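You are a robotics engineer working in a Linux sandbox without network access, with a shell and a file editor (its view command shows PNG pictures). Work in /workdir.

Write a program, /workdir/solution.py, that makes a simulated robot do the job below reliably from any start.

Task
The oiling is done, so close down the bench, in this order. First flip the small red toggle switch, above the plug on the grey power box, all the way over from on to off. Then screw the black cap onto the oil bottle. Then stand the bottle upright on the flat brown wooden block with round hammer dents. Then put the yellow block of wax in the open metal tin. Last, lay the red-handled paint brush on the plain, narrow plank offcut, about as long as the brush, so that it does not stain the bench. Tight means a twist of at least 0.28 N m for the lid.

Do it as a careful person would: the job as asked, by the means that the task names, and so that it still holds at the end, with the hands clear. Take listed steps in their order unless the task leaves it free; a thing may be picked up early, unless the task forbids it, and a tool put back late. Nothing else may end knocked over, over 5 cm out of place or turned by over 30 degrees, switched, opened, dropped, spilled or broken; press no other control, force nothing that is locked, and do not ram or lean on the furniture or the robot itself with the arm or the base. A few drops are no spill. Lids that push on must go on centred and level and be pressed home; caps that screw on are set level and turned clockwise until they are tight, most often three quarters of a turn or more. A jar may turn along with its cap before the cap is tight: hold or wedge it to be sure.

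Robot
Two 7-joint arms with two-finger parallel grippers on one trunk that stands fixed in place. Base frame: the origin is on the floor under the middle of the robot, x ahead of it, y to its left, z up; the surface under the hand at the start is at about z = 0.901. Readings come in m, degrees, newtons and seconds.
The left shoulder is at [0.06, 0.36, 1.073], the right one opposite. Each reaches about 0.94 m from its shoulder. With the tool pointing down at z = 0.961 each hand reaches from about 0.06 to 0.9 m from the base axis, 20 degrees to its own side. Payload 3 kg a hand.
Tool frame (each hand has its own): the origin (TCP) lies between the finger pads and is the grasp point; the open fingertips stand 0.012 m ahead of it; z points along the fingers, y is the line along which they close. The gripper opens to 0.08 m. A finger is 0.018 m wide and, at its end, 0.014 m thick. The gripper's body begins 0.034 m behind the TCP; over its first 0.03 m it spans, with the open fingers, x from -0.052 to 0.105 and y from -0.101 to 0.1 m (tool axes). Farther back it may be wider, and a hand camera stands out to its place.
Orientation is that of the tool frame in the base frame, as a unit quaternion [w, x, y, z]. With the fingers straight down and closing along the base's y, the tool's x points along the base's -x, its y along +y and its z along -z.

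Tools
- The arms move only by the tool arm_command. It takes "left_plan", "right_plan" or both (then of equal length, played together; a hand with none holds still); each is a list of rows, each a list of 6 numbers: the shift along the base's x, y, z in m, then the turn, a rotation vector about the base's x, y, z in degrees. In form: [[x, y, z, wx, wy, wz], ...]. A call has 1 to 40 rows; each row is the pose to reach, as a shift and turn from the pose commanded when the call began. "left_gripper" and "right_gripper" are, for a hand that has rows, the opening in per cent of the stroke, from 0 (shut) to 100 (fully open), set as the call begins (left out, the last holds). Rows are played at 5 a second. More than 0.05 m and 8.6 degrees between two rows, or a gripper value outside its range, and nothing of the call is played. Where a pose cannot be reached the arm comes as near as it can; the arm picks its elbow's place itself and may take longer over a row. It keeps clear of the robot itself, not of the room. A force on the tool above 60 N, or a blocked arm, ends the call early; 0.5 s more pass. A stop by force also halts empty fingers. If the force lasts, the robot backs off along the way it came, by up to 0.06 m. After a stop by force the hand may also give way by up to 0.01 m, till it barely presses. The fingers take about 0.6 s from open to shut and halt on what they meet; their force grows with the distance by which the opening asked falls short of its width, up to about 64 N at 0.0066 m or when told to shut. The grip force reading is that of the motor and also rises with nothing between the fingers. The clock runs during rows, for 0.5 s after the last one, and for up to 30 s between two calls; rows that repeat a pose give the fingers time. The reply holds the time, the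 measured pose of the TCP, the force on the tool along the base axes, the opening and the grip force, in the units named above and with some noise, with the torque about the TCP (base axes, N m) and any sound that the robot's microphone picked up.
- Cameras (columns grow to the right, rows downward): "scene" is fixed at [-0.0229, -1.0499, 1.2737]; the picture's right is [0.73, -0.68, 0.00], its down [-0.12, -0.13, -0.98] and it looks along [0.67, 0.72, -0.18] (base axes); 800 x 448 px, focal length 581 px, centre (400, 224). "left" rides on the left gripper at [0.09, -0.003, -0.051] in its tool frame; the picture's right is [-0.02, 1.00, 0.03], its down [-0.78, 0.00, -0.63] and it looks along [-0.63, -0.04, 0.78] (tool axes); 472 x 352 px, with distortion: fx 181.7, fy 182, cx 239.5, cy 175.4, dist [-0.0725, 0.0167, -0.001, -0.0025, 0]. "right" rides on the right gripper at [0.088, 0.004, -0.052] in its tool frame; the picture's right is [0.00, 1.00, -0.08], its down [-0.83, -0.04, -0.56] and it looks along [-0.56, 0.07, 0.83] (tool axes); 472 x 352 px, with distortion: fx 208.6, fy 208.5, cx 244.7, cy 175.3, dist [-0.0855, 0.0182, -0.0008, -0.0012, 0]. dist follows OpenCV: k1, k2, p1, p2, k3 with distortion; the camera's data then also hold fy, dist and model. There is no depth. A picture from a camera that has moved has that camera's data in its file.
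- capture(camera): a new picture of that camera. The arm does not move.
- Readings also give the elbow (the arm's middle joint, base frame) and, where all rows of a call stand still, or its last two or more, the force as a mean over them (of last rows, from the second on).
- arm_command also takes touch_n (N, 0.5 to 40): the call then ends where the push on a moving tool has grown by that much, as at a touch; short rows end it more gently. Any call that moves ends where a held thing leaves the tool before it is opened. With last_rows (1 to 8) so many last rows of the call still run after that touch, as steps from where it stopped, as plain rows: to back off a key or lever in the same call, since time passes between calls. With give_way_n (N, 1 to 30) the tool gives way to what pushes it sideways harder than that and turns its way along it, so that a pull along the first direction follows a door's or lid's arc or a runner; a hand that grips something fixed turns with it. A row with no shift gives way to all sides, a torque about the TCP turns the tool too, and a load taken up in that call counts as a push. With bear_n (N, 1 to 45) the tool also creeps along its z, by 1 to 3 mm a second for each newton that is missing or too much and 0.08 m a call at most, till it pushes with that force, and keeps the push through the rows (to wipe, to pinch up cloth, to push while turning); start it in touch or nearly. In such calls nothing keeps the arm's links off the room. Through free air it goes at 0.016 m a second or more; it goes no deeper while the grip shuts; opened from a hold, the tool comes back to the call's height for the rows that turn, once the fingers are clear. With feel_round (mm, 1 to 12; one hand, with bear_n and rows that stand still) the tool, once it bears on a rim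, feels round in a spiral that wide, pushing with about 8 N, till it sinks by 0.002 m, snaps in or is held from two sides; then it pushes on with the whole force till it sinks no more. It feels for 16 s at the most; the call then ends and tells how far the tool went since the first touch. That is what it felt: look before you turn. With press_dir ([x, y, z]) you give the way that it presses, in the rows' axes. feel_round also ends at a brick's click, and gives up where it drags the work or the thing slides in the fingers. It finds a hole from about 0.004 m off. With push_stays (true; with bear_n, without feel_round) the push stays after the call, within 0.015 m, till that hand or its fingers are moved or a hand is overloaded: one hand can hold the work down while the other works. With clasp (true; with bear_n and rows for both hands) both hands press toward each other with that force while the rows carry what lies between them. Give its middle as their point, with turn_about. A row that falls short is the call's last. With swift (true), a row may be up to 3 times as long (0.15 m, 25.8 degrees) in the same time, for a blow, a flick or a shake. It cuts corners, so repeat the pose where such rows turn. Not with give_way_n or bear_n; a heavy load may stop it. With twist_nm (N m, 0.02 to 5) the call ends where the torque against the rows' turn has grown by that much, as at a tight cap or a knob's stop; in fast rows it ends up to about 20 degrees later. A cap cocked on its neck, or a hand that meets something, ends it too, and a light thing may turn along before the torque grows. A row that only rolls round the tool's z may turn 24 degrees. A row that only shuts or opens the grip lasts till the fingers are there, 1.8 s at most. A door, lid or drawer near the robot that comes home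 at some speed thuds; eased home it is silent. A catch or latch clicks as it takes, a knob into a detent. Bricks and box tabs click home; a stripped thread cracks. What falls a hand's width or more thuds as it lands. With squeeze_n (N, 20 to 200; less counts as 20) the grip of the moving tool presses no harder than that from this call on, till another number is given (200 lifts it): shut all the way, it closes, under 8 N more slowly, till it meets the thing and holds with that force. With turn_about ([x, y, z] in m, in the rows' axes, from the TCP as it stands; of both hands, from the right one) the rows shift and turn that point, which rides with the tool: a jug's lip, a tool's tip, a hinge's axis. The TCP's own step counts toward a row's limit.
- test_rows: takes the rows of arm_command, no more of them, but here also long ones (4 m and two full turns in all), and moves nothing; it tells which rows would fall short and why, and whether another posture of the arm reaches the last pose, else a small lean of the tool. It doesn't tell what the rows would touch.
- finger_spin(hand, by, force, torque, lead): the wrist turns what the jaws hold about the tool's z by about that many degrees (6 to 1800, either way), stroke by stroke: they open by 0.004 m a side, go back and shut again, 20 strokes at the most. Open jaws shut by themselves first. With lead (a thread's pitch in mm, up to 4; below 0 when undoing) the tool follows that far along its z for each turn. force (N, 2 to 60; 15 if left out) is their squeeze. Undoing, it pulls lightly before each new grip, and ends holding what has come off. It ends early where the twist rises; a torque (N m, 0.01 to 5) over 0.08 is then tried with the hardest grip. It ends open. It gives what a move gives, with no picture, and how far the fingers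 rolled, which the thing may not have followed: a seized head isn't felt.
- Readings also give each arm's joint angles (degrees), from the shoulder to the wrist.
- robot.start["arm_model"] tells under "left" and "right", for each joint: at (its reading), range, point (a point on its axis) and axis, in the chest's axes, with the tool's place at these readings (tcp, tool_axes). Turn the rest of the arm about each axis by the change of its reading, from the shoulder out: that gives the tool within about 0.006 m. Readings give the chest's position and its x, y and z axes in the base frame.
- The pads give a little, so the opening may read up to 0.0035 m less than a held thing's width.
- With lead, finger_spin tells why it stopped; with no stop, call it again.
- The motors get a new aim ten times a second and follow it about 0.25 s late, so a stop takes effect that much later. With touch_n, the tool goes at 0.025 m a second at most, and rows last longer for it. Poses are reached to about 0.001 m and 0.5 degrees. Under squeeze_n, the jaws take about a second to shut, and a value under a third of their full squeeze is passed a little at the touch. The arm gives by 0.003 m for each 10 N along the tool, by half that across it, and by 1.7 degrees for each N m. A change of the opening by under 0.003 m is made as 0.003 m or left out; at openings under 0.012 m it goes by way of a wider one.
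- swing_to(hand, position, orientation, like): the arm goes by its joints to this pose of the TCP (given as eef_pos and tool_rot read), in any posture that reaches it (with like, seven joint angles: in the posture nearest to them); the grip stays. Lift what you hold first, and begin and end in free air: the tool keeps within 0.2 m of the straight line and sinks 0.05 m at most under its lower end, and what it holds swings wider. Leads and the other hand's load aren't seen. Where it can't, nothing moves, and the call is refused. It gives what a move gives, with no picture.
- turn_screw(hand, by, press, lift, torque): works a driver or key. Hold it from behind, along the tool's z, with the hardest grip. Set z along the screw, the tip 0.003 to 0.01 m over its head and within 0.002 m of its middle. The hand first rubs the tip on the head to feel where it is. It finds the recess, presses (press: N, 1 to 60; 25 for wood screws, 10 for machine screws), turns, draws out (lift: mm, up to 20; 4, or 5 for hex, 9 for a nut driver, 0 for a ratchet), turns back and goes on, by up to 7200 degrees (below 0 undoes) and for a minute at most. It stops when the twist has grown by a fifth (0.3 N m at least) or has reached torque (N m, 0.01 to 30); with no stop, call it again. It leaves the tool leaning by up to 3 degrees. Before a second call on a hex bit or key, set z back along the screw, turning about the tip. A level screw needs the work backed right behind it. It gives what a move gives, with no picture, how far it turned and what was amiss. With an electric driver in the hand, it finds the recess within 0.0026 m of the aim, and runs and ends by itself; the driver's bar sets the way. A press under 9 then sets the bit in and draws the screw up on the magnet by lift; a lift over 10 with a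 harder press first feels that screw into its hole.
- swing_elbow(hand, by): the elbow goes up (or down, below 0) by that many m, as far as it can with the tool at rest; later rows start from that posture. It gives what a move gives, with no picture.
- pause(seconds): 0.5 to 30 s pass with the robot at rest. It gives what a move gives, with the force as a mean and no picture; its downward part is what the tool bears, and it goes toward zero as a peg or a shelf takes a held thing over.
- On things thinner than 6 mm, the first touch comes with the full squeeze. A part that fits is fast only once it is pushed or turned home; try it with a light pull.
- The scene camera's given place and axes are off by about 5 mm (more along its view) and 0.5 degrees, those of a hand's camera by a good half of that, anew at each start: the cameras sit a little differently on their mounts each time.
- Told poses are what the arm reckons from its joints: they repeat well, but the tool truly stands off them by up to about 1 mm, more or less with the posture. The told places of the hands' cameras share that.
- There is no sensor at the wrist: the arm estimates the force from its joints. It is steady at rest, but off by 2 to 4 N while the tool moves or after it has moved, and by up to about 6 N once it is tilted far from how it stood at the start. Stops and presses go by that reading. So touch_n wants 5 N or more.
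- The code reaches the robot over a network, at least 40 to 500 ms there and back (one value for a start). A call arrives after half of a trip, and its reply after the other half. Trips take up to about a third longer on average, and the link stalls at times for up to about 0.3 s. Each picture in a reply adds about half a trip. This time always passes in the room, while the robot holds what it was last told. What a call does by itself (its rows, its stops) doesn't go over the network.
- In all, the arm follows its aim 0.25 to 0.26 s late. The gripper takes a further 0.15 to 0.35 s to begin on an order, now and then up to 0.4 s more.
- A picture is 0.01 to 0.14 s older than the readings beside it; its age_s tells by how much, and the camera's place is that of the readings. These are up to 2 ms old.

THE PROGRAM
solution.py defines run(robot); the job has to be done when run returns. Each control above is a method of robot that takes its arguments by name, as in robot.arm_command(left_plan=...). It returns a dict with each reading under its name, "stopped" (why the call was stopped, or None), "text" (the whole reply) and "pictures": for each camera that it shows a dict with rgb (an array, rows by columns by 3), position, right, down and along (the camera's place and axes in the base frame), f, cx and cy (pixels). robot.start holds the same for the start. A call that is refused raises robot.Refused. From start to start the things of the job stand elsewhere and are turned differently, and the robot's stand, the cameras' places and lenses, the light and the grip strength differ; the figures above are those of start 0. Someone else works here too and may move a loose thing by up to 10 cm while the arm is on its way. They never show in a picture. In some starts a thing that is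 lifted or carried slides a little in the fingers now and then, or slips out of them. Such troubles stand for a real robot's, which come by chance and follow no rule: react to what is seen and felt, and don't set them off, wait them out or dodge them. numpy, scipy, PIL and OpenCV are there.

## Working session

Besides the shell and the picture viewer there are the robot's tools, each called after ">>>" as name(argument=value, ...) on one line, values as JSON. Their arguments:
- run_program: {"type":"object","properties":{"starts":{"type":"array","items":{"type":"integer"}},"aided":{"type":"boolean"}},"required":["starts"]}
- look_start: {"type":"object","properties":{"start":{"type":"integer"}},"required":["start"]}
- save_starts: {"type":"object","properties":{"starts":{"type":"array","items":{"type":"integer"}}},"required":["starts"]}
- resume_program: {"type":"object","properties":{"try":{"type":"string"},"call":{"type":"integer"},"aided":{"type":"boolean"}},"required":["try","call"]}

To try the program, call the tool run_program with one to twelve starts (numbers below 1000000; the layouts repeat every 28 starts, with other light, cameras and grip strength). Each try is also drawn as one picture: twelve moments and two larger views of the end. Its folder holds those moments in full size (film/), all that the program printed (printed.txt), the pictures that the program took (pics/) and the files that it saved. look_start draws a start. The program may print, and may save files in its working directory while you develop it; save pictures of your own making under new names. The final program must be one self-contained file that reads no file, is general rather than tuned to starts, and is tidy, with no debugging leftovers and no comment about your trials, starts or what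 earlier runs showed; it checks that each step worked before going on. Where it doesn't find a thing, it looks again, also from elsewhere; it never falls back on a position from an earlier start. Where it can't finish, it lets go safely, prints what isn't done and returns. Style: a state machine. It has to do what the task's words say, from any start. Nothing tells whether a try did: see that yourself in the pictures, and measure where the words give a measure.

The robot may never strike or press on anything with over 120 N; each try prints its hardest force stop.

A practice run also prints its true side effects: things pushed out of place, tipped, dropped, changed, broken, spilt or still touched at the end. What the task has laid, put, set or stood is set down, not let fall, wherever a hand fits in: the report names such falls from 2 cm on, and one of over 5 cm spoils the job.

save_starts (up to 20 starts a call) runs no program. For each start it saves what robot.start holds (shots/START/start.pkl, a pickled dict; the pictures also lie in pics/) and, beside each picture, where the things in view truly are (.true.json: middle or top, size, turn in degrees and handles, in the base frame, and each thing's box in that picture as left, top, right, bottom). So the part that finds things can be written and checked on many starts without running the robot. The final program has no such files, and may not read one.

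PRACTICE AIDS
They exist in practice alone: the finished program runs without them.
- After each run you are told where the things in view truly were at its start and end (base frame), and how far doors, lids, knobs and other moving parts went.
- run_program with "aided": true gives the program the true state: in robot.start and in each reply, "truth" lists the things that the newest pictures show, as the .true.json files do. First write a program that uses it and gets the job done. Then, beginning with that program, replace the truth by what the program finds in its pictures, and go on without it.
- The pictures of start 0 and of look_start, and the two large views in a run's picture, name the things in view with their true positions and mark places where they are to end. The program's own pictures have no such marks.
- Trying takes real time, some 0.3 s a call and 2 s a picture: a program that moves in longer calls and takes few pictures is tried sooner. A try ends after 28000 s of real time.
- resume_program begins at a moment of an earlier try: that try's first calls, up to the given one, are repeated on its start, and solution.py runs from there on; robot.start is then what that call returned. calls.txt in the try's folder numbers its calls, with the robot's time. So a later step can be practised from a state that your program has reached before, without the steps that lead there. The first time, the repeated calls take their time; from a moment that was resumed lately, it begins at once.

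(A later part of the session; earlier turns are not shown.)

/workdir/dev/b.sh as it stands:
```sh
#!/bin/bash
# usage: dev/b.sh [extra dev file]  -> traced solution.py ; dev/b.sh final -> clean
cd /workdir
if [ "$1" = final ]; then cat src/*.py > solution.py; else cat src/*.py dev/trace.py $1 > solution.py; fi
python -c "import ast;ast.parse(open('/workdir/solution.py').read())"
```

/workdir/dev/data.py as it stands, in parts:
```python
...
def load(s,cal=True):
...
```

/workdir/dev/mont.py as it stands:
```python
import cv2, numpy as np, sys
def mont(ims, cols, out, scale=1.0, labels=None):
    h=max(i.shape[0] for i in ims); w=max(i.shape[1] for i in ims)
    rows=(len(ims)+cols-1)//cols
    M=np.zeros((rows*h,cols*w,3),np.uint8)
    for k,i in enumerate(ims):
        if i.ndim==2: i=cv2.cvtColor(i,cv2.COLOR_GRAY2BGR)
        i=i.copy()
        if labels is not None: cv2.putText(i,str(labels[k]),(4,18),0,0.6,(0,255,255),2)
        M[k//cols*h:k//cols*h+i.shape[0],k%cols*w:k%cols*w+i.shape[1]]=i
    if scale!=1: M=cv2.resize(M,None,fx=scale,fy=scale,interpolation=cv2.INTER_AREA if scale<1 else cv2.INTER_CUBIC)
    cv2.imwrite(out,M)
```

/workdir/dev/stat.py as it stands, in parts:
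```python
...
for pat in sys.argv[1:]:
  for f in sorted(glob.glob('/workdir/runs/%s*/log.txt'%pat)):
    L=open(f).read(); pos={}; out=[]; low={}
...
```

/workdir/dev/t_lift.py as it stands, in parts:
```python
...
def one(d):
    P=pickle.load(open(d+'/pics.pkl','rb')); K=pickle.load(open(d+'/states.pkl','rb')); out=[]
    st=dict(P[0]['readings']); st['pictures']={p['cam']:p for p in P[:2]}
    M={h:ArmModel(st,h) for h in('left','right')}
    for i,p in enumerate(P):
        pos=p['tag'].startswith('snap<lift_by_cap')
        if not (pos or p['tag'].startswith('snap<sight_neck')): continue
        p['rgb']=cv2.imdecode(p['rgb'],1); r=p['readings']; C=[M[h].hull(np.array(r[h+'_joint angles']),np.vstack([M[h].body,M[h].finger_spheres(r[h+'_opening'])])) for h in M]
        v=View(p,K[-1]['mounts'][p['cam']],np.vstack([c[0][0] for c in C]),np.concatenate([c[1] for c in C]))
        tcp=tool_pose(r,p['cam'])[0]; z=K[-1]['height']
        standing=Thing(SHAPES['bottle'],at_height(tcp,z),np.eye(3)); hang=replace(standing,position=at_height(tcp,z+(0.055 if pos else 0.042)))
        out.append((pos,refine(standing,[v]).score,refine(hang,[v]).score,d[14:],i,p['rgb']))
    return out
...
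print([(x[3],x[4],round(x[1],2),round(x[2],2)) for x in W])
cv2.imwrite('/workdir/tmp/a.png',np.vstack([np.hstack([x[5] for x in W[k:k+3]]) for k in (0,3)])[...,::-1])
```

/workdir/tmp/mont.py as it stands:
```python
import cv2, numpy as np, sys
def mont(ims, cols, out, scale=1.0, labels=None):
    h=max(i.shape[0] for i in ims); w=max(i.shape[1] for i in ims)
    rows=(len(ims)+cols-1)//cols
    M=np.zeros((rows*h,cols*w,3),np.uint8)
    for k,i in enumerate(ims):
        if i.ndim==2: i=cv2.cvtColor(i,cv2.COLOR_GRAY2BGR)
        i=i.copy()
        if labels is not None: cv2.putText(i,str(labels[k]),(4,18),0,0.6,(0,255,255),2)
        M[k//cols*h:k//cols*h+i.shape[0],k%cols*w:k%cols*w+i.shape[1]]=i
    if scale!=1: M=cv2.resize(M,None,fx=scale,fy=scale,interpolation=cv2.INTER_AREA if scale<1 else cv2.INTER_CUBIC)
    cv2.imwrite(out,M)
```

>>> run_program(starts=[161,166,172,173,174,175])

```text
start 161: the program ran to its end; ended at 207 s after 126 calls; force stops 0; side effects: none; picture: runs/070_start161/film.png
truly, at the start (base frame, m): power switch middle [0.949, 0.237, 1.115], turned to 24.9 degrees (shut -25.0, open 25.0); linseed oil bottle middle [0.496, 0.308, 0.993], turned 129.0 degrees; striking block middle [0.361, 0.524, 0.921], turned -175.0 degrees; beeswax block middle [0.596, 0.251, 0.921], turned 82.0 degrees; open tin middle [0.768, 0.486, 0.94], turned -176.0 degrees; paint brush middle [0.75, 0.169, 0.917], turned 8.0 degrees; wood offcut middle [0.33, 0.228, 0.926], turned 36.0 degrees
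truly, at the end (base frame, m): power switch middle [0.949, 0.237, 1.102], turned to -25.0 degrees (shut -25.0, open 25.0); linseed oil bottle middle [0.355, 0.527, 1.018], turned -134.0 degrees; striking block middle [0.361, 0.524, 0.921], turned -175.0 degrees; open tin middle [0.773, 0.486, 0.94], turned -178.0 degrees; paint brush middle [0.323, 0.228, 0.952], turned 36.0 degrees; wood offcut middle [0.33, 0.228, 0.926], turned 36.0 degrees; lid middle [0.355, 0.527, 1.097], turned -88.0 degrees; oak peg middle [0.5, 0.809, 0.921], turned -87.0 degrees
truly, parts that move: power switch turns from -25 (shut) to 25 (open) degrees: 24.9 at the start, -25 to 24.9 on the way, -25 at the end; vice jaw slides from -70 (shut) to 49 (open) mm: -0 at the start, -0 to -0 on the way, -0 at the end; second timber screw slides from 0 (shut) to 35 (open) mm: 0 at the start, 0 to 0 on the way, 0 at the end; first timber screw slides from 0 (shut) to 35 (open) mm: 0 at the start, 0 to 0 on the way, 0 at the end; vice handle turns from 0 (shut) to 360 (open) degrees: -0 at the start, -0 to -0 on the way, -0 at the end; square lock nut turns from 0 (shut) to 180 (open) degrees: 180 at the start, 180 to 180 on the way, 180 at the end; bolt drawer slides from 0 (shut) to 330 (open) mm: 0 at the start, 0 to 0 on the way, 0 at the end
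twist n4 max 0.87 end 0.37
All done.

start 166: the program ran to its end; ended at 212 s after 114 calls; force stops 0; side effects: none; picture: runs/070_start166/film.png
truly, at the start (base frame, m): power switch middle [0.808, -0.638, 1.106], turned to 24.9 degrees (shut -25.0, open 25.0); linseed oil bottle middle [0.678, -0.324, 0.983], turned -143.0 degrees; striking block middle [0.735, -0.067, 0.911], turned 81.0 degrees; beeswax block middle [0.521, -0.247, 0.911], turned 62.0 degrees; open tin middle [0.852, -0.301, 0.93], turned -65.0 degrees; paint brush middle [0.618, -0.51, 0.908], turned -40.0 degrees; wood offcut middle [0.497, -0.124, 0.917], turned 61.0 degrees; lid middle [0.552, -0.361, 0.907], turned -100.0 degrees
truly, at the end (base frame, m): power switch middle [0.808, -0.638, 1.093], turned to -25.0 degrees (shut -25.0, open 25.0); linseed oil bottle middle [0.733, -0.067, 1.007], turned -39.0 degrees; striking block middle [0.735, -0.067, 0.911], turned 81.0 degrees; beeswax block middle [0.85, -0.302, 0.932], turned 142.0 degrees; open tin middle [0.85, -0.302, 0.93], turned -64.0 degrees; paint brush middle [0.495, -0.126, 0.943], turned 62.0 degrees; wood offcut middle [0.497, -0.124, 0.917], turned 61.0 degrees
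truly, parts that move: power switch turns from -25 (shut) to 25 (open) degrees: 24.9 at the start, -25 to 24.9 on the way, -25 at the end; vice jaw slides from -70 (shut) to 49 (open) mm: -0 at the start, -0 to -0 on the way, -0 at the end; square lock nut turns from 0 (shut) to 180 (open) degrees: 180 at the start, 180 to 180 on the way, 180 at the end; bolt drawer slides from 0 (shut) to 330 (open) mm: 0 at the start, 0 to 0 on the way, 0 at the end; vice handle turns from 0 (shut) to 360 (open) degrees: -0 at the start, -0 to -0 on the way, -0 at the end; second timber screw slides from 0 (shut) to 35 (open) mm: 0 at the start, 0 to 0 on the way, 0 at the end
twist n3 max 0.78 end 0.34
All done.

start 172: the program ran to its end; ended at 219 s after 136 calls; force stops 0; side effects: none; picture: runs/070_start172/film.png
truly, at the start (base frame, m): power switch middle [0.992, 0.201, 1.106], turned to 24.9 degrees (shut -25.0, open 25.0); linseed oil bottle middle [0.409, 0.302, 0.983], turned -174.0 degrees; striking block middle [0.452, 0.513, 0.912], turned -152.0 degrees; beeswax block middle [0.646, 0.214, 0.911], turned 110.0 degrees; open tin middle [0.826, 0.454, 0.93], turned 30.0 degrees; paint brush middle [0.784, 0.148, 0.908], turned 1.0 degrees; wood offcut middle [0.336, 0.156, 0.916], turned -163.0 degrees; oak peg middle [0.621, 0.502, 0.911], turned -47.0 degrees; lid middle [0.546, 0.242, 0.907], turned -54.0 degrees; wood chip middle [0.697, 0.371, 0.901], turned -142.0 degrees; wooden mallet middle [0.656, 0.798, 0.937], turned 92.0 degrees
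truly, at the end (base frame, m): power switch middle [0.992, 0.201, 1.093], turned to -25.0 degrees (shut -25.0, open 25.0); linseed oil bottle middle [0.455, 0.514, 1.008], turned -94.0 degrees; striking block middle [0.452, 0.513, 0.912], turned -152.0 degrees; beeswax block middle [0.822, 0.456, 0.932], turned 75.0 degrees; open tin middle [0.822, 0.455, 0.93], turned 29.0 degrees; paint brush middle [0.337, 0.158, 0.942], turned 16.0 degrees; wood offcut middle [0.336, 0.156, 0.916], turned -163.0 degrees; lid middle [0.455, 0.514, 1.088], turned 131.0 degrees
truly, parts that move: power switch turns from -25 (shut) to 25 (open) degrees: 24.9 at the start, -25 to 24.9 on the way, -25 at the end; second timber screw slides from 0 (shut) to 35 (open) mm: 0 at the start, 0 to 0 on the way, 0 at the end; vice jaw slides from -70 (shut) to 49 (open) mm: -0 at the start, -0 to -0 on the way, -0 at the end; vice handle turns from 0 (shut) to 360 (open) degrees: -0 at the start, -0 to -0 on the way, -0 at the end; bolt drawer slides from 0 (shut) to 330 (open) mm: 0 at the start, 0 to 0 on the way, 0 at the end
twist n19 max 0.94 end 0.45
All done.

start 173: the program ran to its end; ended at 234 s after 123 calls; force stops 0; side effects: none; picture: runs/070_start173/film.png
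truly, at the start (base frame, m): power switch middle [0.899, -0.506, 1.106], turned to 24.9 degrees (shut -25.0, open 25.0); linseed oil bottle middle [0.752, -0.067, 0.983], turned -149.0 degrees; striking block middle [0.668, 0.085, 0.912], turned 33.0 degrees; beeswax block middle [0.685, -0.232, 0.911], turned 24.0 degrees; open tin middle [0.931, -0.197, 0.93], turned 85.0 degrees; paint brush middle [0.728, -0.422, 0.908], turned -37.0 degrees; wood offcut middle [0.511, -0.019, 0.915], turned -64.0 degrees; lid middle [0.532, -0.21, 0.907], turned -34.0 degrees
truly, at the end (base frame, m): power switch middle [0.899, -0.506, 1.093], turned to -25.0 degrees (shut -25.0, open 25.0); linseed oil bottle middle [0.667, 0.087, 1.009], turned -42.0 degrees; striking block middle [0.668, 0.085, 0.912], turned 33.0 degrees; beeswax block middle [0.93, -0.2, 0.932], turned -171.0 degrees; open tin middle [0.93, -0.2, 0.93], turned 86.0 degrees; paint brush middle [0.513, -0.026, 0.939], turned 114.0 degrees; wood offcut middle [0.511, -0.019, 0.915], turned -64.0 degrees
truly, parts that move: power switch turns from -25 (shut) to 25 (open) degrees: 24.9 at the start, -25 to 24.9 on the way, -25 at the end; vice jaw slides from -70 (shut) to 49 (open) mm: -0 at the start, -0 to -0 on the way, -0 at the end; vice handle turns from 0 (shut) to 360 (open) degrees: -0 at the start, -0 to -0 on the way, -0 at the end; square lock nut turns from 0 (shut) to 180 (open) degrees: 180 at the start, 180 to 180 on the way, 180 at the end; bolt drawer slides from 0 (shut) to 330 (open) mm: 0 at the start, 0 to 0 on the way, 0 at the end; second timber screw slides from 0 (shut) to 35 (open) mm: 0 at the start, 0 to 0 on the way, 0 at the end
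twist n4 max 1.07 end 0.39
All done.

start 174: the program ran to its end; ended at 194 s after 112 calls; force stops 0; side effects: none; picture: runs/070_start174/film.png
truly, at the start (base frame, m): power switch middle [0.86, -0.582, 1.104], turned to 24.9 degrees (shut -25.0, open 25.0); linseed oil bottle middle [0.643, -0.162, 0.981], turned 56.0 degrees; striking block middle [0.643, 0.046, 0.909], turned 50.0 degrees; beeswax block middle [0.491, -0.309, 0.909], turned 43.0 degrees; open tin middle [0.919, -0.275, 0.928], turned 165.0 degrees; paint brush middle [0.672, -0.475, 0.906], turned -43.0 degrees; wood offcut middle [0.44, -0.134, 0.916], turned 91.0 degrees
truly, at the end (base frame, m): power switch middle [0.86, -0.582, 1.091], turned to -25.0 degrees (shut -25.0, open 25.0); linseed oil bottle middle [0.644, 0.046, 1.005], turned 158.0 degrees; striking block middle [0.643, 0.046, 0.909], turned 50.0 degrees; beeswax block middle [0.924, -0.266, 0.936], turned -143.0 degrees; open tin middle [0.92, -0.272, 0.928], turned 166.0 degrees; paint brush middle [0.44, -0.124, 0.942], turned 90.0 degrees; wood offcut middle [0.44, -0.134, 0.916], turned 91.0 degrees
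truly, parts that move: power switch turns from -25 (shut) to 25 (open) degrees: 24.9 at the start, -25 to 24.9 on the way, -25 at the end; vice jaw slides from -70 (shut) to 49 (open) mm: -0 at the start, -0 to -0 on the way, -0 at the end; vice handle turns from 0 (shut) to 360 (open) degrees: -0 at the start, -0 to -0 on the way, -0 at the end; second timber screw slides from 0 (shut) to 35 (open) mm: 0 at the start, 0 to 0 on the way, 0 at the end; first timber screw slides from 0 (shut) to 35 (open) mm: 0 at the start, 0 to 0 on the way, 0 at the end
twist n4 max 1.08 end 0.43
All done.

start 175: the program ran to its end; ended at 205 s after 115 calls; force stops 0; side effects: none; picture: runs/070_start175/film.png
truly, at the start (base frame, m): power switch middle [0.825, -0.533, 1.116], turned to 24.9 degrees (shut -25.0, open 25.0); linseed oil bottle middle [0.601, -0.087, 0.994], turned -97.0 degrees; striking block middle [0.714, 0.072, 0.922], turned -54.0 degrees; beeswax block middle [0.615, -0.279, 0.922], turned 9.0 degrees; open tin middle [0.891, -0.271, 0.941], turned -156.0 degrees; paint brush middle [0.645, -0.421, 0.918], turned -43.0 degrees; wood offcut middle [0.401, -0.023, 0.927], turned -31.0 degrees; lid middle [0.539, -0.194, 0.918], turned -37.0 degrees
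truly, at the end (base frame, m): power switch middle [0.825, -0.533, 1.103], turned to -25.0 degrees (shut -25.0, open 25.0); linseed oil bottle middle [0.716, 0.074, 1.019], turned 9.0 degrees; striking block middle [0.714, 0.072, 0.922], turned -54.0 degrees; beeswax block middle [0.893, -0.273, 0.942], turned 176.0 degrees; open tin middle [0.893, -0.273, 0.941], turned -158.0 degrees; paint brush middle [0.4, -0.02, 0.952], turned -33.0 degrees; wood offcut middle [0.401, -0.023, 0.927], turned -31.0 degrees
truly, parts that move: power switch turns from -25 (shut) to 25 (open) degrees: 24.9 at the start, -25 to 24.9 on the way, -25 at the end; vice jaw slides from -70 (shut) to 49 (open) mm: -0 at the start, -0 to -0 on the way, -0 at the end; vice handle turns from 0 (shut) to 360 (open) degrees: -0 at the start, -0 to -0 on the way, -0 at the end; square lock nut turns from 0 (shut) to 180 (open) degrees: 180 at the start, 180 to 180 on the way, 180 at the end; second timber screw slides from 0 (shut) to 35 (open) mm: 0 at the start, 0 to 0 on the way, 0 at the end; bolt drawer slides from 0 (shut) to 330 (open) mm: 0 at the start, 0 to 0 on the way, 0 at the end
twist n4 max 1.05 end 0.42
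All done.
```

```bash
cd /workdir && for d in runs/070_*; do echo "$(basename $d) $(grep -o 'survey z [0-9.]*' $d/log.txt) first-call $(grep -A1 'survey z' $d/log.txt | tail -1 | cut -d' ' -f1) taps $(grep -c 'feel<tap' $d/log.txt) | $(grep 'locate tin' $d/log.txt | sed 's/ *locate tin//; s/yaw0//' | tr -s ' ' | tr '\n' ';')"; done; python - <<'E'
import glob,re,pickle,cv2
exec(open('dev/mont.py').read())
ims=[];L=[]
for s in (161,174,175):
    d='runs/070_start%d'%s; t=open(d+'/log.txt').read(); P=pickle.load(open(d+'/pics.pkl','rb'))
    for pat in (r'snap#(\d+) . carry<set_down<deliver<stow_wax',r'snap#(\d+) . inspect<deliver<stow_wax'):
        m=re.findall(pat.replace('. carry','. [a-z_<]*carry'),t); i=int(m[-1]); ims.append(cv2.imdecode(P[i]['rgb'],1)[...,::-1]); L.append('%d #%d'%(s,i))
mont(ims[0::2]+ims[1::2],3,'tmp/a.png',0.9,L[0::2]+L[1::2])
E
```

```text
070_start161 survey z 0.9079 first-call 35 taps 3 |  True [765.7 486.9 907.9] s0.32 ;
070_start166 survey z 0.9006 first-call 18 taps 6 |  False [ 852.4 -301.1 900.6] s0.40 ; True [ 849.3 -301. 900.6] s0.36 ;
070_start172 survey z 0.9002 first-call 18 taps 1 |  False [826. 454.2 900.2] s0.45 ; True [825.8 452.6 900.2] s0.39 ;
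070_start173 survey z 0.8975 first-call 18 taps 1 |  False [ 932.4 -195.3 897.5] s0.43 ; True [ 932.8 -198. 897.5] s0.41 ;
070_start174 survey z 0.8993 first-call 18 taps 1 |  False [ 919.3 -275.3 899.3] s0.44 ; True [ 917.1 -275.8 899.3] s0.42 ;
070_start175 survey z 0.9096 first-call 18 taps 2 |  False [ 892.2 -271. 909.6] s0.46 ; True [ 892. -270.7 909.6] s0.43 ;
```

View /workdir/tmp/a.png

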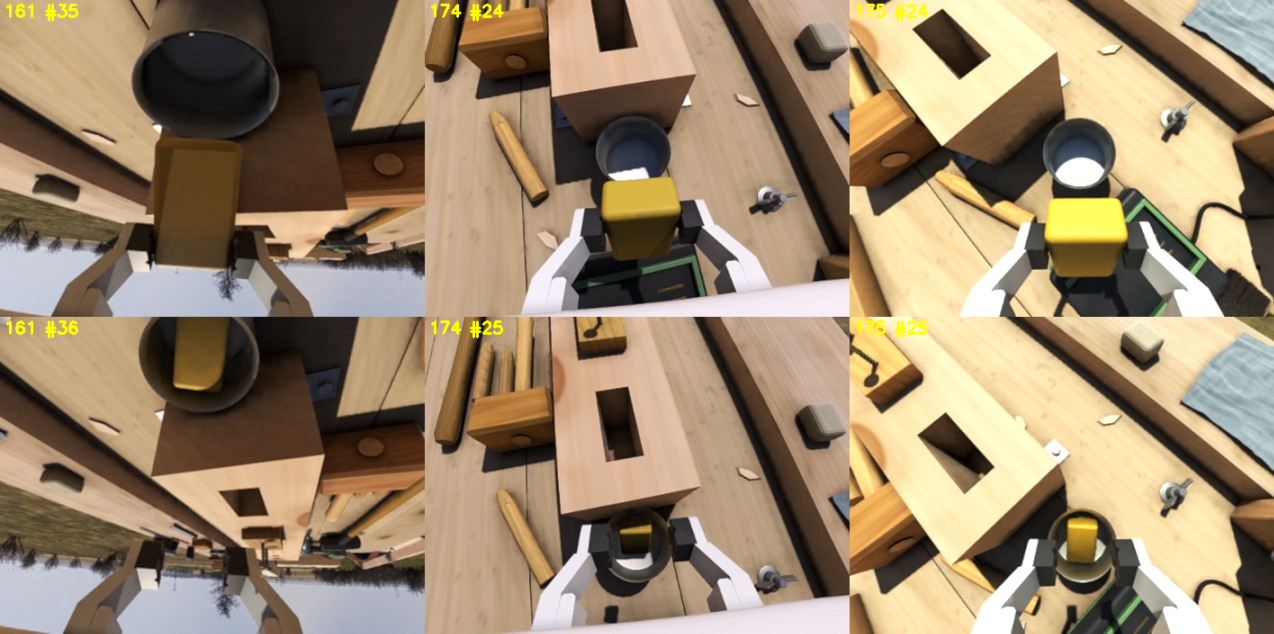

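```bash
cd /workdir && dev/b.sh final && rm -rf src_071 && cp -r src src_071 && awk 'length>110' solution.py | wc -l && grep -n -i "truth\|pickle\|open(\|_log\|trace" solution.py; md5sum solution.py
```

```text
0
15dd31ae44c0872f6fed92e677ce03f1  solution.py
```

>>> run_program(starts=[176,177,178,179,180,181,182,183,184,185,189,198])

```text
start 176: the program ran to its end; ended at 240 s after 136 calls; force stops 0; side effects: none; picture: runs/071_start176/film.png
truly, at the start (base frame, m): power switch middle [0.793, -0.664, 1.109], turned to 24.9 degrees (shut -25.0, open 25.0); linseed oil bottle middle [0.543, -0.265, 0.987], turned -64.0 degrees; striking block middle [0.578, -0.002, 0.915], turned 135.0 degrees; beeswax block middle [0.644, -0.36, 0.915], turned -125.0 degrees; open tin middle [0.891, -0.432, 0.934], turned -165.0 degrees; paint brush middle [0.565, -0.505, 0.911], turned -41.0 degrees; wood offcut middle [0.434, -0.189, 0.92], turned 44.0 degrees; lid middle [0.502, -0.331, 0.911], turned -44.0 degrees; battery charger middle [0.708, -0.471, 0.93], turned -44.0 degrees
truly, at the end (base frame, m): power switch middle [0.793, -0.664, 1.096], turned to -25.0 degrees (shut -25.0, open 25.0); linseed oil bottle middle [0.578, -0.002, 1.011], turned 38.0 degrees; striking block middle [0.578, -0.002, 0.915], turned 135.0 degrees; beeswax block middle [0.893, -0.43, 0.936], turned -177.0 degrees; open tin middle [0.892, -0.43, 0.934], turned -165.0 degrees; paint brush middle [0.436, -0.187, 0.946], turned 45.0 degrees; wood offcut middle [0.434, -0.189, 0.92], turned 44.0 degrees
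truly, parts that move: power switch turns from -25 (shut) to 25 (open) degrees: 24.9 at the start, -25 to 24.9 on the way, -25 at the end; vice jaw slides from -70 (shut) to 49 (open) mm: -0 at the start, -0 to -0 on the way, -0 at the end; vice handle turns from 0 (shut) to 360 (open) degrees: -0 at the start, -0 to -0 on the way, -0 at the end; square lock nut turns from 0 (shut) to 180 (open) degrees: 180 at the start, 180 to 180 on the way, 180 at the end; bolt drawer slides from 0 (shut) to 330 (open) mm: 0 at the start, 0 to 0 on the way, 0 at the end; second timber screw slides from 0 (shut) to 35 (open) mm: 0 at the start, 0 to 0 on the way, 0 at the end
All done.

start 177: the program ran to its end; ended at 314 s after 160 calls; force stops 0; side effects: none; picture: runs/071_start177/film.png
truly, at the start (base frame, m): power switch middle [0.819, -0.682, 1.102], turned to 24.9 degrees (shut -25.0, open 25.0); linseed oil bottle middle [0.636, -0.263, 0.979], turned 175.0 degrees; striking block middle [0.739, -0.151, 0.909], turned -159.0 degrees; beeswax block middle [0.592, -0.45, 0.907], turned 38.0 degrees; open tin middle [0.851, -0.338, 0.926], turned 60.0 degrees; paint brush middle [0.676, -0.622, 0.904], turned -51.0 degrees; wood offcut middle [0.471, -0.181, 0.912], turned -171.0 degrees; lid middle [0.529, -0.419, 0.903], turned -91.0 degrees
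truly, at the end (base frame, m): power switch middle [0.819, -0.682, 1.089], turned to -25.0 degrees (shut -25.0, open 25.0); linseed oil bottle middle [0.738, -0.151, 1.006], turned -70.0 degrees; striking block middle [0.739, -0.151, 0.909], turned -159.0 degrees; beeswax block middle [0.852, -0.338, 0.928], turned 162.0 degrees; open tin middle [0.852, -0.338, 0.926], turned 59.0 degrees; paint brush middle [0.474, -0.181, 0.936], turned 9.0 degrees; wood offcut middle [0.471, -0.181, 0.912], turned -171.0 degrees
truly, parts that move: power switch turns from -25 (shut) to 25 (open) degrees: 24.9 at the start, -25 to 24.9 on the way, -25 at the end; vice jaw slides from -70 (shut) to 49 (open) mm: -0 at the start, -0 to -0 on the way, -0 at the end; square lock nut turns from 0 (shut) to 180 (open) degrees: 180 at the start, 180 to 180 on the way, 180 at the end; bolt drawer slides from 0 (shut) to 330 (open) mm: 0 at the start, 0 to 0 on the way, 0 at the end; vice handle turns from 0 (shut) to 360 (open) degrees: -0 at the start, -0 to -0 on the way, -0 at the end; second timber screw slides from 0 (shut) to 35 (open) mm: 0 at the start, 0 to 0 on the way, 0 at the end
LAY_BRUSH: the brush slipped out of the fingers
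LAY_BRUSH: the brush slipped out of the fingers
All done.

start 178: the program ran to its end; ended at 199 s after 115 calls; force stops 0; side effects: none; picture: runs/071_start178/film.png
truly, at the start (base frame, m): power switch middle [0.857, -0.607, 1.107], turned to 24.9 degrees (shut -25.0, open 25.0); linseed oil bottle middle [0.662, -0.212, 0.985], turned 117.0 degrees; striking block middle [0.777, -0.077, 0.913], turned -32.0 degrees; beeswax block middle [0.727, -0.274, 0.913], turned 58.0 degrees; open tin middle [0.929, -0.303, 0.932], turned -104.0 degrees; paint brush middle [0.667, -0.484, 0.909], turned -44.0 degrees; wood offcut middle [0.535, -0.038, 0.919], turned 24.0 degrees; lid middle [0.563, -0.249, 0.909], turned -26.0 degrees
truly, at the end (base frame, m): power switch middle [0.857, -0.607, 1.094], turned to -25.0 degrees (shut -25.0, open 25.0); linseed oil bottle middle [0.777, -0.076, 1.01], turned -141.0 degrees; striking block middle [0.777, -0.077, 0.913], turned -32.0 degrees; beeswax block middle [0.93, -0.303, 0.934], turned 22.0 degrees; open tin middle [0.929, -0.303, 0.932], turned -104.0 degrees; paint brush middle [0.536, -0.038, 0.945], turned 24.0 degrees; wood offcut middle [0.535, -0.038, 0.919], turned 24.0 degrees
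truly, parts that move: power switch turns from -25 (shut) to 25 (open) degrees: 24.9 at the start, -25 to 24.9 on the way, -25 at the end; vice jaw slides from -70 (shut) to 49 (open) mm: -0 at the start, -0 to -0 on the way, -0 at the end; vice handle turns from 0 (shut) to 360 (open) degrees: -0 at the start, -0 to -0 on the way, -0 at the end; second timber screw slides from 0 (shut) to 35 (open) mm: 0 at the start, 0 to 0 on the way, 0 at the end; first timber screw slides from 0 (shut) to 35 (open) mm: 0 at the start, 0 to 0 on the way, 0 at the end
All done.

start 179: the program ran to its end; ended at 188 s after 112 calls; force stops 0; side effects: none; picture: runs/071_start179/film.png
truly, at the start (base frame, m): power switch middle [0.811, -0.636, 1.108], turned to 24.9 degrees (shut -25.0, open 25.0); linseed oil bottle middle [0.617, -0.297, 0.986], turned -6.0 degrees; striking block middle [0.655, -0.142, 0.915], turned -35.0 degrees; beeswax block middle [0.432, -0.305, 0.914], turned 76.0 degrees; open tin middle [0.796, -0.3, 0.933], turned -18.0 degrees; paint brush middle [0.648, -0.575, 0.91], turned 140.0 degrees; wood offcut middle [0.523, -0.037, 0.919], turned -129.0 degrees
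truly, at the end (base frame, m): power switch middle [0.811, -0.636, 1.096], turned to -25.0 degrees (shut -25.0, open 25.0); linseed oil bottle middle [0.654, -0.145, 1.012], turned 110.0 degrees; striking block middle [0.655, -0.142, 0.915], turned -35.0 degrees; beeswax block middle [0.798, -0.303, 0.935], turned 73.0 degrees; open tin middle [0.798, -0.303, 0.933], turned -18.0 degrees; paint brush middle [0.523, -0.04, 0.944], turned 50.0 degrees; wood offcut middle [0.523, -0.037, 0.919], turned -129.0 degrees
truly, parts that move: power switch turns from -25 (shut) to 25 (open) degrees: 24.9 at the start, -25 to 24.9 on the way, -25 at the end; vice jaw slides from -70 (shut) to 49 (open) mm: -0 at the start, -0 to -0 on the way, -0 at the end; square lock nut turns from 0 (shut) to 180 (open) degrees: 180 at the start, 180 to 180 on the way, 180 at the end; bolt drawer slides from 0 (shut) to 330 (open) mm: 0 at the start, 0 to 0 on the way, 0 at the end; vice handle turns from 0 (shut) to 360 (open) degrees: -0 at the start, -0 to -0 on the way, -0 at the end; second timber screw slides from 0 (shut) to 35 (open) mm: 0 at the start, 0 to 0 on the way, 0 at the end; first timber screw slides from 0 (shut) to 35 (open) mm: 0 at the start, 0 to 0 on the way, 0 at the end
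All done.

start 180: the program ran to its end; ended at 189 s after 110 calls; force stops 0; side effects: none; picture: runs/071_start180/film.png
truly, at the start (base frame, m): power switch middle [0.845, -0.611, 1.1], turned to 24.9 degrees (shut -25.0, open 25.0); linseed oil bottle middle [0.643, -0.313, 0.977], turned 119.0 degrees; striking block middle [0.707, -0.081, 0.905], turned 102.0 degrees; beeswax block middle [0.584, -0.396, 0.905], turned 151.0 degrees; open tin middle [0.884, -0.358, 0.924], turned 111.0 degrees; paint brush middle [0.615, -0.51, 0.902], turned -41.0 degrees; wood offcut middle [0.492, -0.063, 0.911], turned -132.0 degrees; lid middle [0.541, -0.282, 0.901], turned 19.0 degrees
truly, at the end (base frame, m): power switch middle [0.845, -0.611, 1.087], turned to -25.0 degrees (shut -25.0, open 25.0); linseed oil bottle middle [0.706, -0.082, 1.001], turned -154.0 degrees; striking block middle [0.707, -0.081, 0.905], turned 102.0 degrees; beeswax block middle [0.882, -0.354, 0.934], turned 63.0 degrees; open tin middle [0.882, -0.354, 0.924], turned 110.0 degrees; paint brush middle [0.496, -0.06, 0.936], turned 48.0 degrees; wood offcut middle [0.492, -0.063, 0.911], turned -132.0 degrees
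truly, parts that move: power switch turns from -25 (shut) to 25 (open) degrees: 24.9 at the start, -25 to 24.9 on the way, -25 at the end; vice jaw slides from -70 (shut) to 49 (open) mm: -0 at the start, -0 to -0 on the way, -0 at the end; vice handle turns from 0 (shut) to 360 (open) degrees: -0 at the start, -0 to -0 on the way, -0 at the end; square lock nut turns from 0 (shut) to 180 (open) degrees: 180 at the start, 180 to 180 on the way, 180 at the end; second timber screw slides from 0 (shut) to 35 (open) mm: 0 at the start, 0 to 0 on the way, 0 at the end; first timber screw slides from 0 (shut) to 35 (open) mm: 0 at the start, 0 to 0 on the way, 0 at the end
All done.

start 181: the program ran to its end; ended at 237 s after 134 calls; force stops 0; side effects: none; picture: runs/071_start181/film.png
truly, at the start (base frame, m): power switch middle [0.712, -0.679, 1.109], turned to 24.9 degrees (shut -25.0, open 25.0); linseed oil bottle middle [0.556, -0.245, 0.986], turned 129.0 degrees; striking block middle [0.587, 0.052, 0.915], turned -144.0 degrees; beeswax block middle [0.541, -0.403, 0.914], turned 36.0 degrees; open tin middle [0.747, -0.141, 0.934], turned 130.0 degrees; paint brush middle [0.543, -0.548, 0.911], turned -53.0 degrees; wood offcut middle [0.357, -0.069, 0.92], turned 38.0 degrees; lid middle [0.493, -0.348, 0.91], turned -30.0 degrees
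truly, at the end (base frame, m): power switch middle [0.712, -0.679, 1.096], turned to -25.0 degrees (shut -25.0, open 25.0); linseed oil bottle middle [0.588, 0.051, 1.011], turned -130.0 degrees; striking block middle [0.587, 0.052, 0.915], turned -144.0 degrees; beeswax block middle [0.748, -0.141, 0.936], turned 52.0 degrees; open tin middle [0.747, -0.142, 0.934], turned 132.0 degrees; paint brush middle [0.362, -0.068, 0.946], turned -142.0 degrees; wood offcut middle [0.357, -0.069, 0.92], turned 38.0 degrees
truly, parts that move: power switch turns from -25 (shut) to 25 (open) degrees: 24.9 at the start, -25 to 24.9 on the way, -25 at the end; vice jaw slides from -70 (shut) to 49 (open) mm: -0 at the start, -0 to -0 on the way, -0 at the end; square lock nut turns from 0 (shut) to 180 (open) degrees: 180 at the start, 180 to 180 on the way, 180 at the end; vice handle turns from 0 (shut) to 360 (open) degrees: -0 at the start, -0 to -0 on the way, -0 at the end; second timber screw slides from 0 (shut) to 35 (open) mm: 0 at the start, 0 to 0 on the way, 0 at the end; bolt drawer slides from 0 (shut) to 330 (open) mm: 0 at the start, 0 to 0 on the way, 0 at the end
All done.

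start 182: the program ran to its end; ended at 289 s after 144 calls; force stops 0; side effects: none; picture: runs/071_start182/film.png
truly, at the start (base frame, m): power switch middle [0.851, -0.525, 1.109], turned to 24.9 degrees (shut -25.0, open 25.0); linseed oil bottle middle [0.623, -0.158, 0.987], turned 25.0 degrees; striking block middle [0.669, 0.064, 0.916], turned -92.0 degrees; beeswax block middle [0.657, -0.266, 0.915], turned -131.0 degrees; open tin middle [0.858, -0.243, 0.934], turned 155.0 degrees; paint brush middle [0.654, -0.42, 0.911], turned -46.0 degrees; wood offcut middle [0.451, -0.016, 0.92], turned 154.0 degrees; lid middle [0.557, -0.196, 0.911], turned -50.0 degrees
truly, at the end (base frame, m): power switch middle [0.851, -0.525, 1.096], turned to -25.0 degrees (shut -25.0, open 25.0); linseed oil bottle middle [0.668, 0.061, 1.013], turned 127.0 degrees; striking block middle [0.669, 0.064, 0.916], turned -92.0 degrees; beeswax block middle [0.858, -0.243, 0.935], turned 2.0 degrees; open tin middle [0.858, -0.243, 0.934], turned 157.0 degrees; paint brush middle [0.451, -0.011, 0.946], turned -26.0 degrees; wood offcut middle [0.451, -0.016, 0.92], turned 154.0 degrees
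truly, parts that move: power switch turns from -25 (shut) to 25 (open) degrees: 24.9 at the start, -25 to 24.9 on the way, -25 at the end; vice jaw slides from -70 (shut) to 49 (open) mm: -0 at the start, -0 to -0 on the way, -0 at the end; vice handle turns from 0 (shut) to 360 (open) degrees: -0 at the start, -0 to -0 on the way, -0 at the end; bolt drawer slides from 0 (shut) to 330 (open) mm: 0 at the start, 0 to 0 on the way, 0 at the end; second timber screw slides from 0 (shut) to 35 (open) mm: 0 at the start, 0 to 0 on the way, 0 at the end
All done.

start 183: the program ran to its end; ended at 259 s after 130 calls; force stops 0; side effects: none; picture: runs/071_start183/film.png
truly, at the start (base frame, m): power switch middle [0.887, -0.386, 1.109], turned to 24.9 degrees (shut -25.0, open 25.0); linseed oil bottle middle [0.609, -0.022, 0.986], turned 133.0 degrees; striking block middle [0.763, 0.093, 0.915], turned -34.0 degrees; beeswax block middle [0.701, -0.084, 0.914], turned 53.0 degrees; open tin middle [0.912, -0.058, 0.933], turned -136.0 degrees; paint brush middle [0.688, -0.281, 0.911], turned -46.0 degrees; wood offcut middle [0.518, 0.146, 0.918], turned 168.0 degrees; lid middle [0.555, -0.154, 0.91], turned -56.0 degrees; battery charger plug middle [0.887, -0.386, 1.017], turned -130.0 degrees; vice jaw middle [0.61, -0.352, 0.836], slid to -0.0 (shut -0.07, open 0.049)
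truly, at the end (base frame, m): power switch middle [0.887, -0.386, 1.096], turned to -25.0 degrees (shut -25.0, open 25.0); linseed oil bottle middle [0.763, 0.093, 1.012], turned -121.0 degrees; striking block middle [0.763, 0.093, 0.915], turned -34.0 degrees; beeswax block middle [0.915, -0.06, 0.935], turned -166.0 degrees; open tin middle [0.914, -0.061, 0.933], turned -135.0 degrees; paint brush middle [0.52, 0.149, 0.943], turned -12.0 degrees; wood offcut middle [0.518, 0.146, 0.918], turned 168.0 degrees
truly, parts that move: power switch turns from -25 (shut) to 25 (open) degrees: 24.9 at the start, -25 to 24.9 on the way, -25 at the end; vice jaw slides from -70 (shut) to 49 (open) mm: -0 at the start, -0 to -0 on the way, -0 at the end; vice handle turns from 0 (shut) to 360 (open) degrees: -0 at the start, -0 to -0 on the way, -0 at the end; square lock nut turns from 0 (shut) to 180 (open) degrees: 180 at the start, 180 to 180 on the way, 180 at the end; second timber screw slides from 0 (shut) to 35 (open) mm: 0 at the start, 0 to 0 on the way, 0 at the end; first timber screw slides from 0 (shut) to 35 (open) mm: 0 at the start, 0 to 0 on the way, 0 at the end; bolt drawer slides from 0 (shut) to 330 (open) mm: 0 at the start, 0 to 0 on the way, 0 at the end
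All done.

start 184: the program ran to its end; ended at 327 s after 163 calls; force stops 0; side effects: none; picture: runs/071_start184/film.png
truly, at the start (base frame, m): power switch middle [0.83, -0.575, 1.098], turned to 24.9 degrees (shut -25.0, open 25.0); linseed oil bottle middle [0.615, -0.173, 0.976], turned -176.0 degrees; striking block middle [0.744, 0.02, 0.905], turned 169.0 degrees; beeswax block middle [0.706, -0.257, 0.904], turned 106.0 degrees; open tin middle [0.922, -0.32, 0.923], turned -61.0 degrees; paint brush middle [0.653, -0.438, 0.9], turned -52.0 degrees; wood offcut middle [0.531, 0.04, 0.909], turned -128.0 degrees; lid middle [0.536, -0.24, 0.9], turned -30.0 degrees; vice jaw middle [0.562, -0.495, 0.825], slid to -0.0 (shut -0.07, open 0.049)
truly, at the end (base frame, m): power switch middle [0.83, -0.575, 1.085], turned to -25.0 degrees (shut -25.0, open 25.0); linseed oil bottle middle [0.746, 0.021, 1.003], turned -71.0 degrees; striking block middle [0.744, 0.02, 0.905], turned 169.0 degrees; beeswax block middle [0.928, -0.32, 0.929], turned 5.0 degrees; open tin middle [0.922, -0.32, 0.923], turned -60.0 degrees; paint brush middle [0.53, 0.039, 0.935], turned 53.0 degrees; wood offcut middle [0.532, 0.04, 0.909], turned -128.0 degrees
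truly, parts that move: power switch turns from -25 (shut) to 25 (open) degrees: 24.9 at the start, -25 to 24.9 on the way, -25 at the end; vice jaw slides from -70 (shut) to 49 (open) mm: -0 at the start, -0 to -0 on the way, -0 at the end; vice handle turns from 0 (shut) to 360 (open) degrees: -0 at the start, -0 to -0 on the way, -0 at the end; square lock nut turns from 0 (shut) to 180 (open) degrees: 180 at the start, 180 to 180 on the way, 180 at the end; second timber screw slides from 0 (shut) to 35 (open) mm: 0 at the start, 0 to 0 on the way, 0 at the end
LAY_BRUSH: the brush slipped out of the fingers
All done.

start 185: the program ran to its end; ended at 217 s after 105 calls; force stops 0; side effects: none; picture: runs/071_start185/film.png
truly, at the start (base frame, m): power switch middle [0.787, -0.637, 1.106], turned to 24.9 degrees (shut -25.0, open 25.0); linseed oil bottle middle [0.625, -0.286, 0.984], turned -52.0 degrees; striking block middle [0.658, -0.089, 0.912], turned 47.0 degrees; beeswax block middle [0.532, -0.227, 0.912], turned -131.0 degrees; open tin middle [0.822, -0.351, 0.931], turned 130.0 degrees; paint brush middle [0.603, -0.513, 0.908], turned -47.0 degrees; wood offcut middle [0.389, -0.123, 0.916], turned 97.0 degrees; lid middle [0.484, -0.297, 0.908], turned -38.0 degrees
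truly, at the end (base frame, m): power switch middle [0.787, -0.637, 1.094], turned to -25.0 degrees (shut -25.0, open 25.0); linseed oil bottle middle [0.657, -0.091, 1.008], turned 49.0 degrees; striking block middle [0.658, -0.089, 0.912], turned 47.0 degrees; beeswax block middle [0.831, -0.352, 0.932], turned 0.0 degrees; open tin middle [0.831, -0.352, 0.931], turned 129.0 degrees; paint brush middle [0.388, -0.126, 0.941], turned 97.0 degrees; wood offcut middle [0.389, -0.123, 0.916], turned 97.0 degrees
truly, parts that move: power switch turns from -25 (shut) to 25 (open) degrees: 24.9 at the start, -25 to 24.9 on the way, -25 at the end; vice jaw slides from -70 (shut) to 49 (open) mm: -0 at the start, -0 to -0 on the way, -0 at the end; square lock nut turns from 0 (shut) to 180 (open) degrees: 180 at the start, 180 to 180 on the way, 180 at the end; vice handle turns from 0 (shut) to 360 (open) degrees: -0 at the start, -0 to -0 on the way, -0 at the end; bolt drawer slides from 0 (shut) to 330 (open) mm: 0 at the start, 0 to 0 on the way, 0 at the end; second timber screw slides from 0 (shut) to 35 (open) mm: 0 at the start, 0 to 0 on the way, 0 at the end
All done.

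start 189: the program ran to its end; ended at 189 s after 110 calls; force stops 0; side effects: none; picture: runs/071_start189/film.png
truly, at the start (base frame, m): power switch middle [0.949, 0.237, 1.115], turned to 24.9 degrees (shut -25.0, open 25.0); linseed oil bottle middle [0.496, 0.308, 0.993], turned 129.0 degrees; striking block middle [0.361, 0.524, 0.921], turned -175.0 degrees; beeswax block middle [0.596, 0.251, 0.921], turned 82.0 degrees; open tin middle [0.768, 0.486, 0.94], turned -176.0 degrees; paint brush middle [0.75, 0.169, 0.917], turned 8.0 degrees; wood offcut middle [0.33, 0.228, 0.926], turned 36.0 degrees
truly, at the end (base frame, m): power switch middle [0.949, 0.237, 1.102], turned to -25.0 degrees (shut -25.0, open 25.0); linseed oil bottle middle [0.361, 0.524, 1.018], turned -122.0 degrees; striking block middle [0.361, 0.524, 0.921], turned -175.0 degrees; beeswax block middle [0.766, 0.487, 0.942], turned -108.0 degrees; open tin middle [0.766, 0.487, 0.94], turned -176.0 degrees; paint brush middle [0.329, 0.228, 0.952], turned 34.0 degrees; wood offcut middle [0.33, 0.228, 0.926], turned 36.0 degrees; lid middle [0.361, 0.524, 1.097], turned 47.0 degrees; oak peg middle [0.5, 0.809, 0.921], turned -87.0 degrees
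truly, parts that move: power switch turns from -25 (shut) to 25 (open) degrees: 24.9 at the start, -25 to 24.9 on the way, -25 at the end; second timber screw slides from 0 (shut) to 35 (open) mm: 0 at the start, 0 to 0 on the way, 0 at the end; first timber screw slides from 0 (shut) to 35 (open) mm: 0 at the start, 0 to 0 on the way, 0 at the end; vice jaw slides from -70 (shut) to 49 (open) mm: -0 at the start, -0 to -0 on the way, -0 at the end; vice handle turns from 0 (shut) to 360 (open) degrees: -0 at the start, -0 to -0 on the way, -0 at the end; square lock nut turns from 0 (shut) to 180 (open) degrees: 180 at the start, 180 to 180 on the way, 180 at the end; bolt drawer slides from 0 (shut) to 330 (open) mm: 0 at the start, 0 to 0 on the way, 0 at the end
All done.

start 198: the program ran to its end; ended at 276 s after 124 calls; force stops 0; side effects: none; picture: runs/071_start198/film.png
truly, at the start (base frame, m): power switch middle [0.961, 0.222, 1.101], turned to 24.9 degrees (shut -25.0, open 25.0); linseed oil bottle middle [0.54, 0.3, 0.979], turned 122.0 degrees; striking block middle [0.504, 0.446, 0.907], turned -164.0 degrees; beeswax block middle [0.561, 0.13, 0.907], turned -28.0 degrees; open tin middle [0.842, 0.477, 0.926], turned 65.0 degrees; paint brush middle [0.754, 0.159, 0.903], turned -3.0 degrees; wood offcut middle [0.357, 0.337, 0.913], turned -71.0 degrees; lid middle [0.581, 0.229, 0.903], turned -45.0 degrees; oak peg middle [0.611, 0.499, 0.907], turned -48.0 degrees
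truly, at the end (base frame, m): power switch middle [0.961, 0.222, 1.089], turned to -25.0 degrees (shut -25.0, open 25.0); linseed oil bottle middle [0.504, 0.446, 1.003], turned -134.0 degrees; striking block middle [0.504, 0.446, 0.907], turned -164.0 degrees; beeswax block middle [0.847, 0.475, 0.928], turned -105.0 degrees; open tin middle [0.847, 0.475, 0.926], turned 65.0 degrees; paint brush middle [0.358, 0.336, 0.939], turned 108.0 degrees; wood offcut middle [0.358, 0.337, 0.913], turned -71.0 degrees
truly, parts that move: power switch turns from -25 (shut) to 25 (open) degrees: 24.9 at the start, -25 to 24.9 on the way, -25 at the end; second timber screw slides from 0 (shut) to 35 (open) mm: 0 at the start, 0 to 0 on the way, 0 at the end; first timber screw slides from 0 (shut) to 35 (open) mm: 0 at the start, 0 to 0 on the way, 0 at the end; vice jaw slides from -70 (shut) to 49 (open) mm: -0 at the start, -0 to -0 on the way, -0 at the end; square lock nut turns from 0 (shut) to 180 (open) degrees: 180 at the start, 180 to 180 on the way, 180 at the end; vice handle turns from 0 (shut) to 360 (open) degrees: -0 at the start, -0 to -0 on the way, -0 at the end
All done.
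```

```bash
cd /workdir; python - <<'E'
import glob,cv2,json
exec(open('dev/mont.py').read())
D=sorted(glob.glob('runs/071_*'))
ims=[cv2.resize(cv2.imread(sorted(glob.glob(d+'/film/*'))[-1]),(533,299),interpolation=cv2.INTER_AREA) for d in D]
mont(ims,3,'tmp/a.png',1.0,[d[-3:] for d in D])
F=sorted(glob.glob('runs/071_start180/pics/*.png'))[-7:-3]
last=cv2.imread(sorted(glob.glob('runs/071_start180/film/*'))[-1])
mont([cv2.imread(f) for f in F],4,'tmp/b.png',0.7,[f[-13:-4] for f in F]); cv2.imwrite('tmp/c.png',last)
E
md5sum solution.py
```

```text
15dd31ae44c0872f6fed92e677ce03f1  solution.py
```

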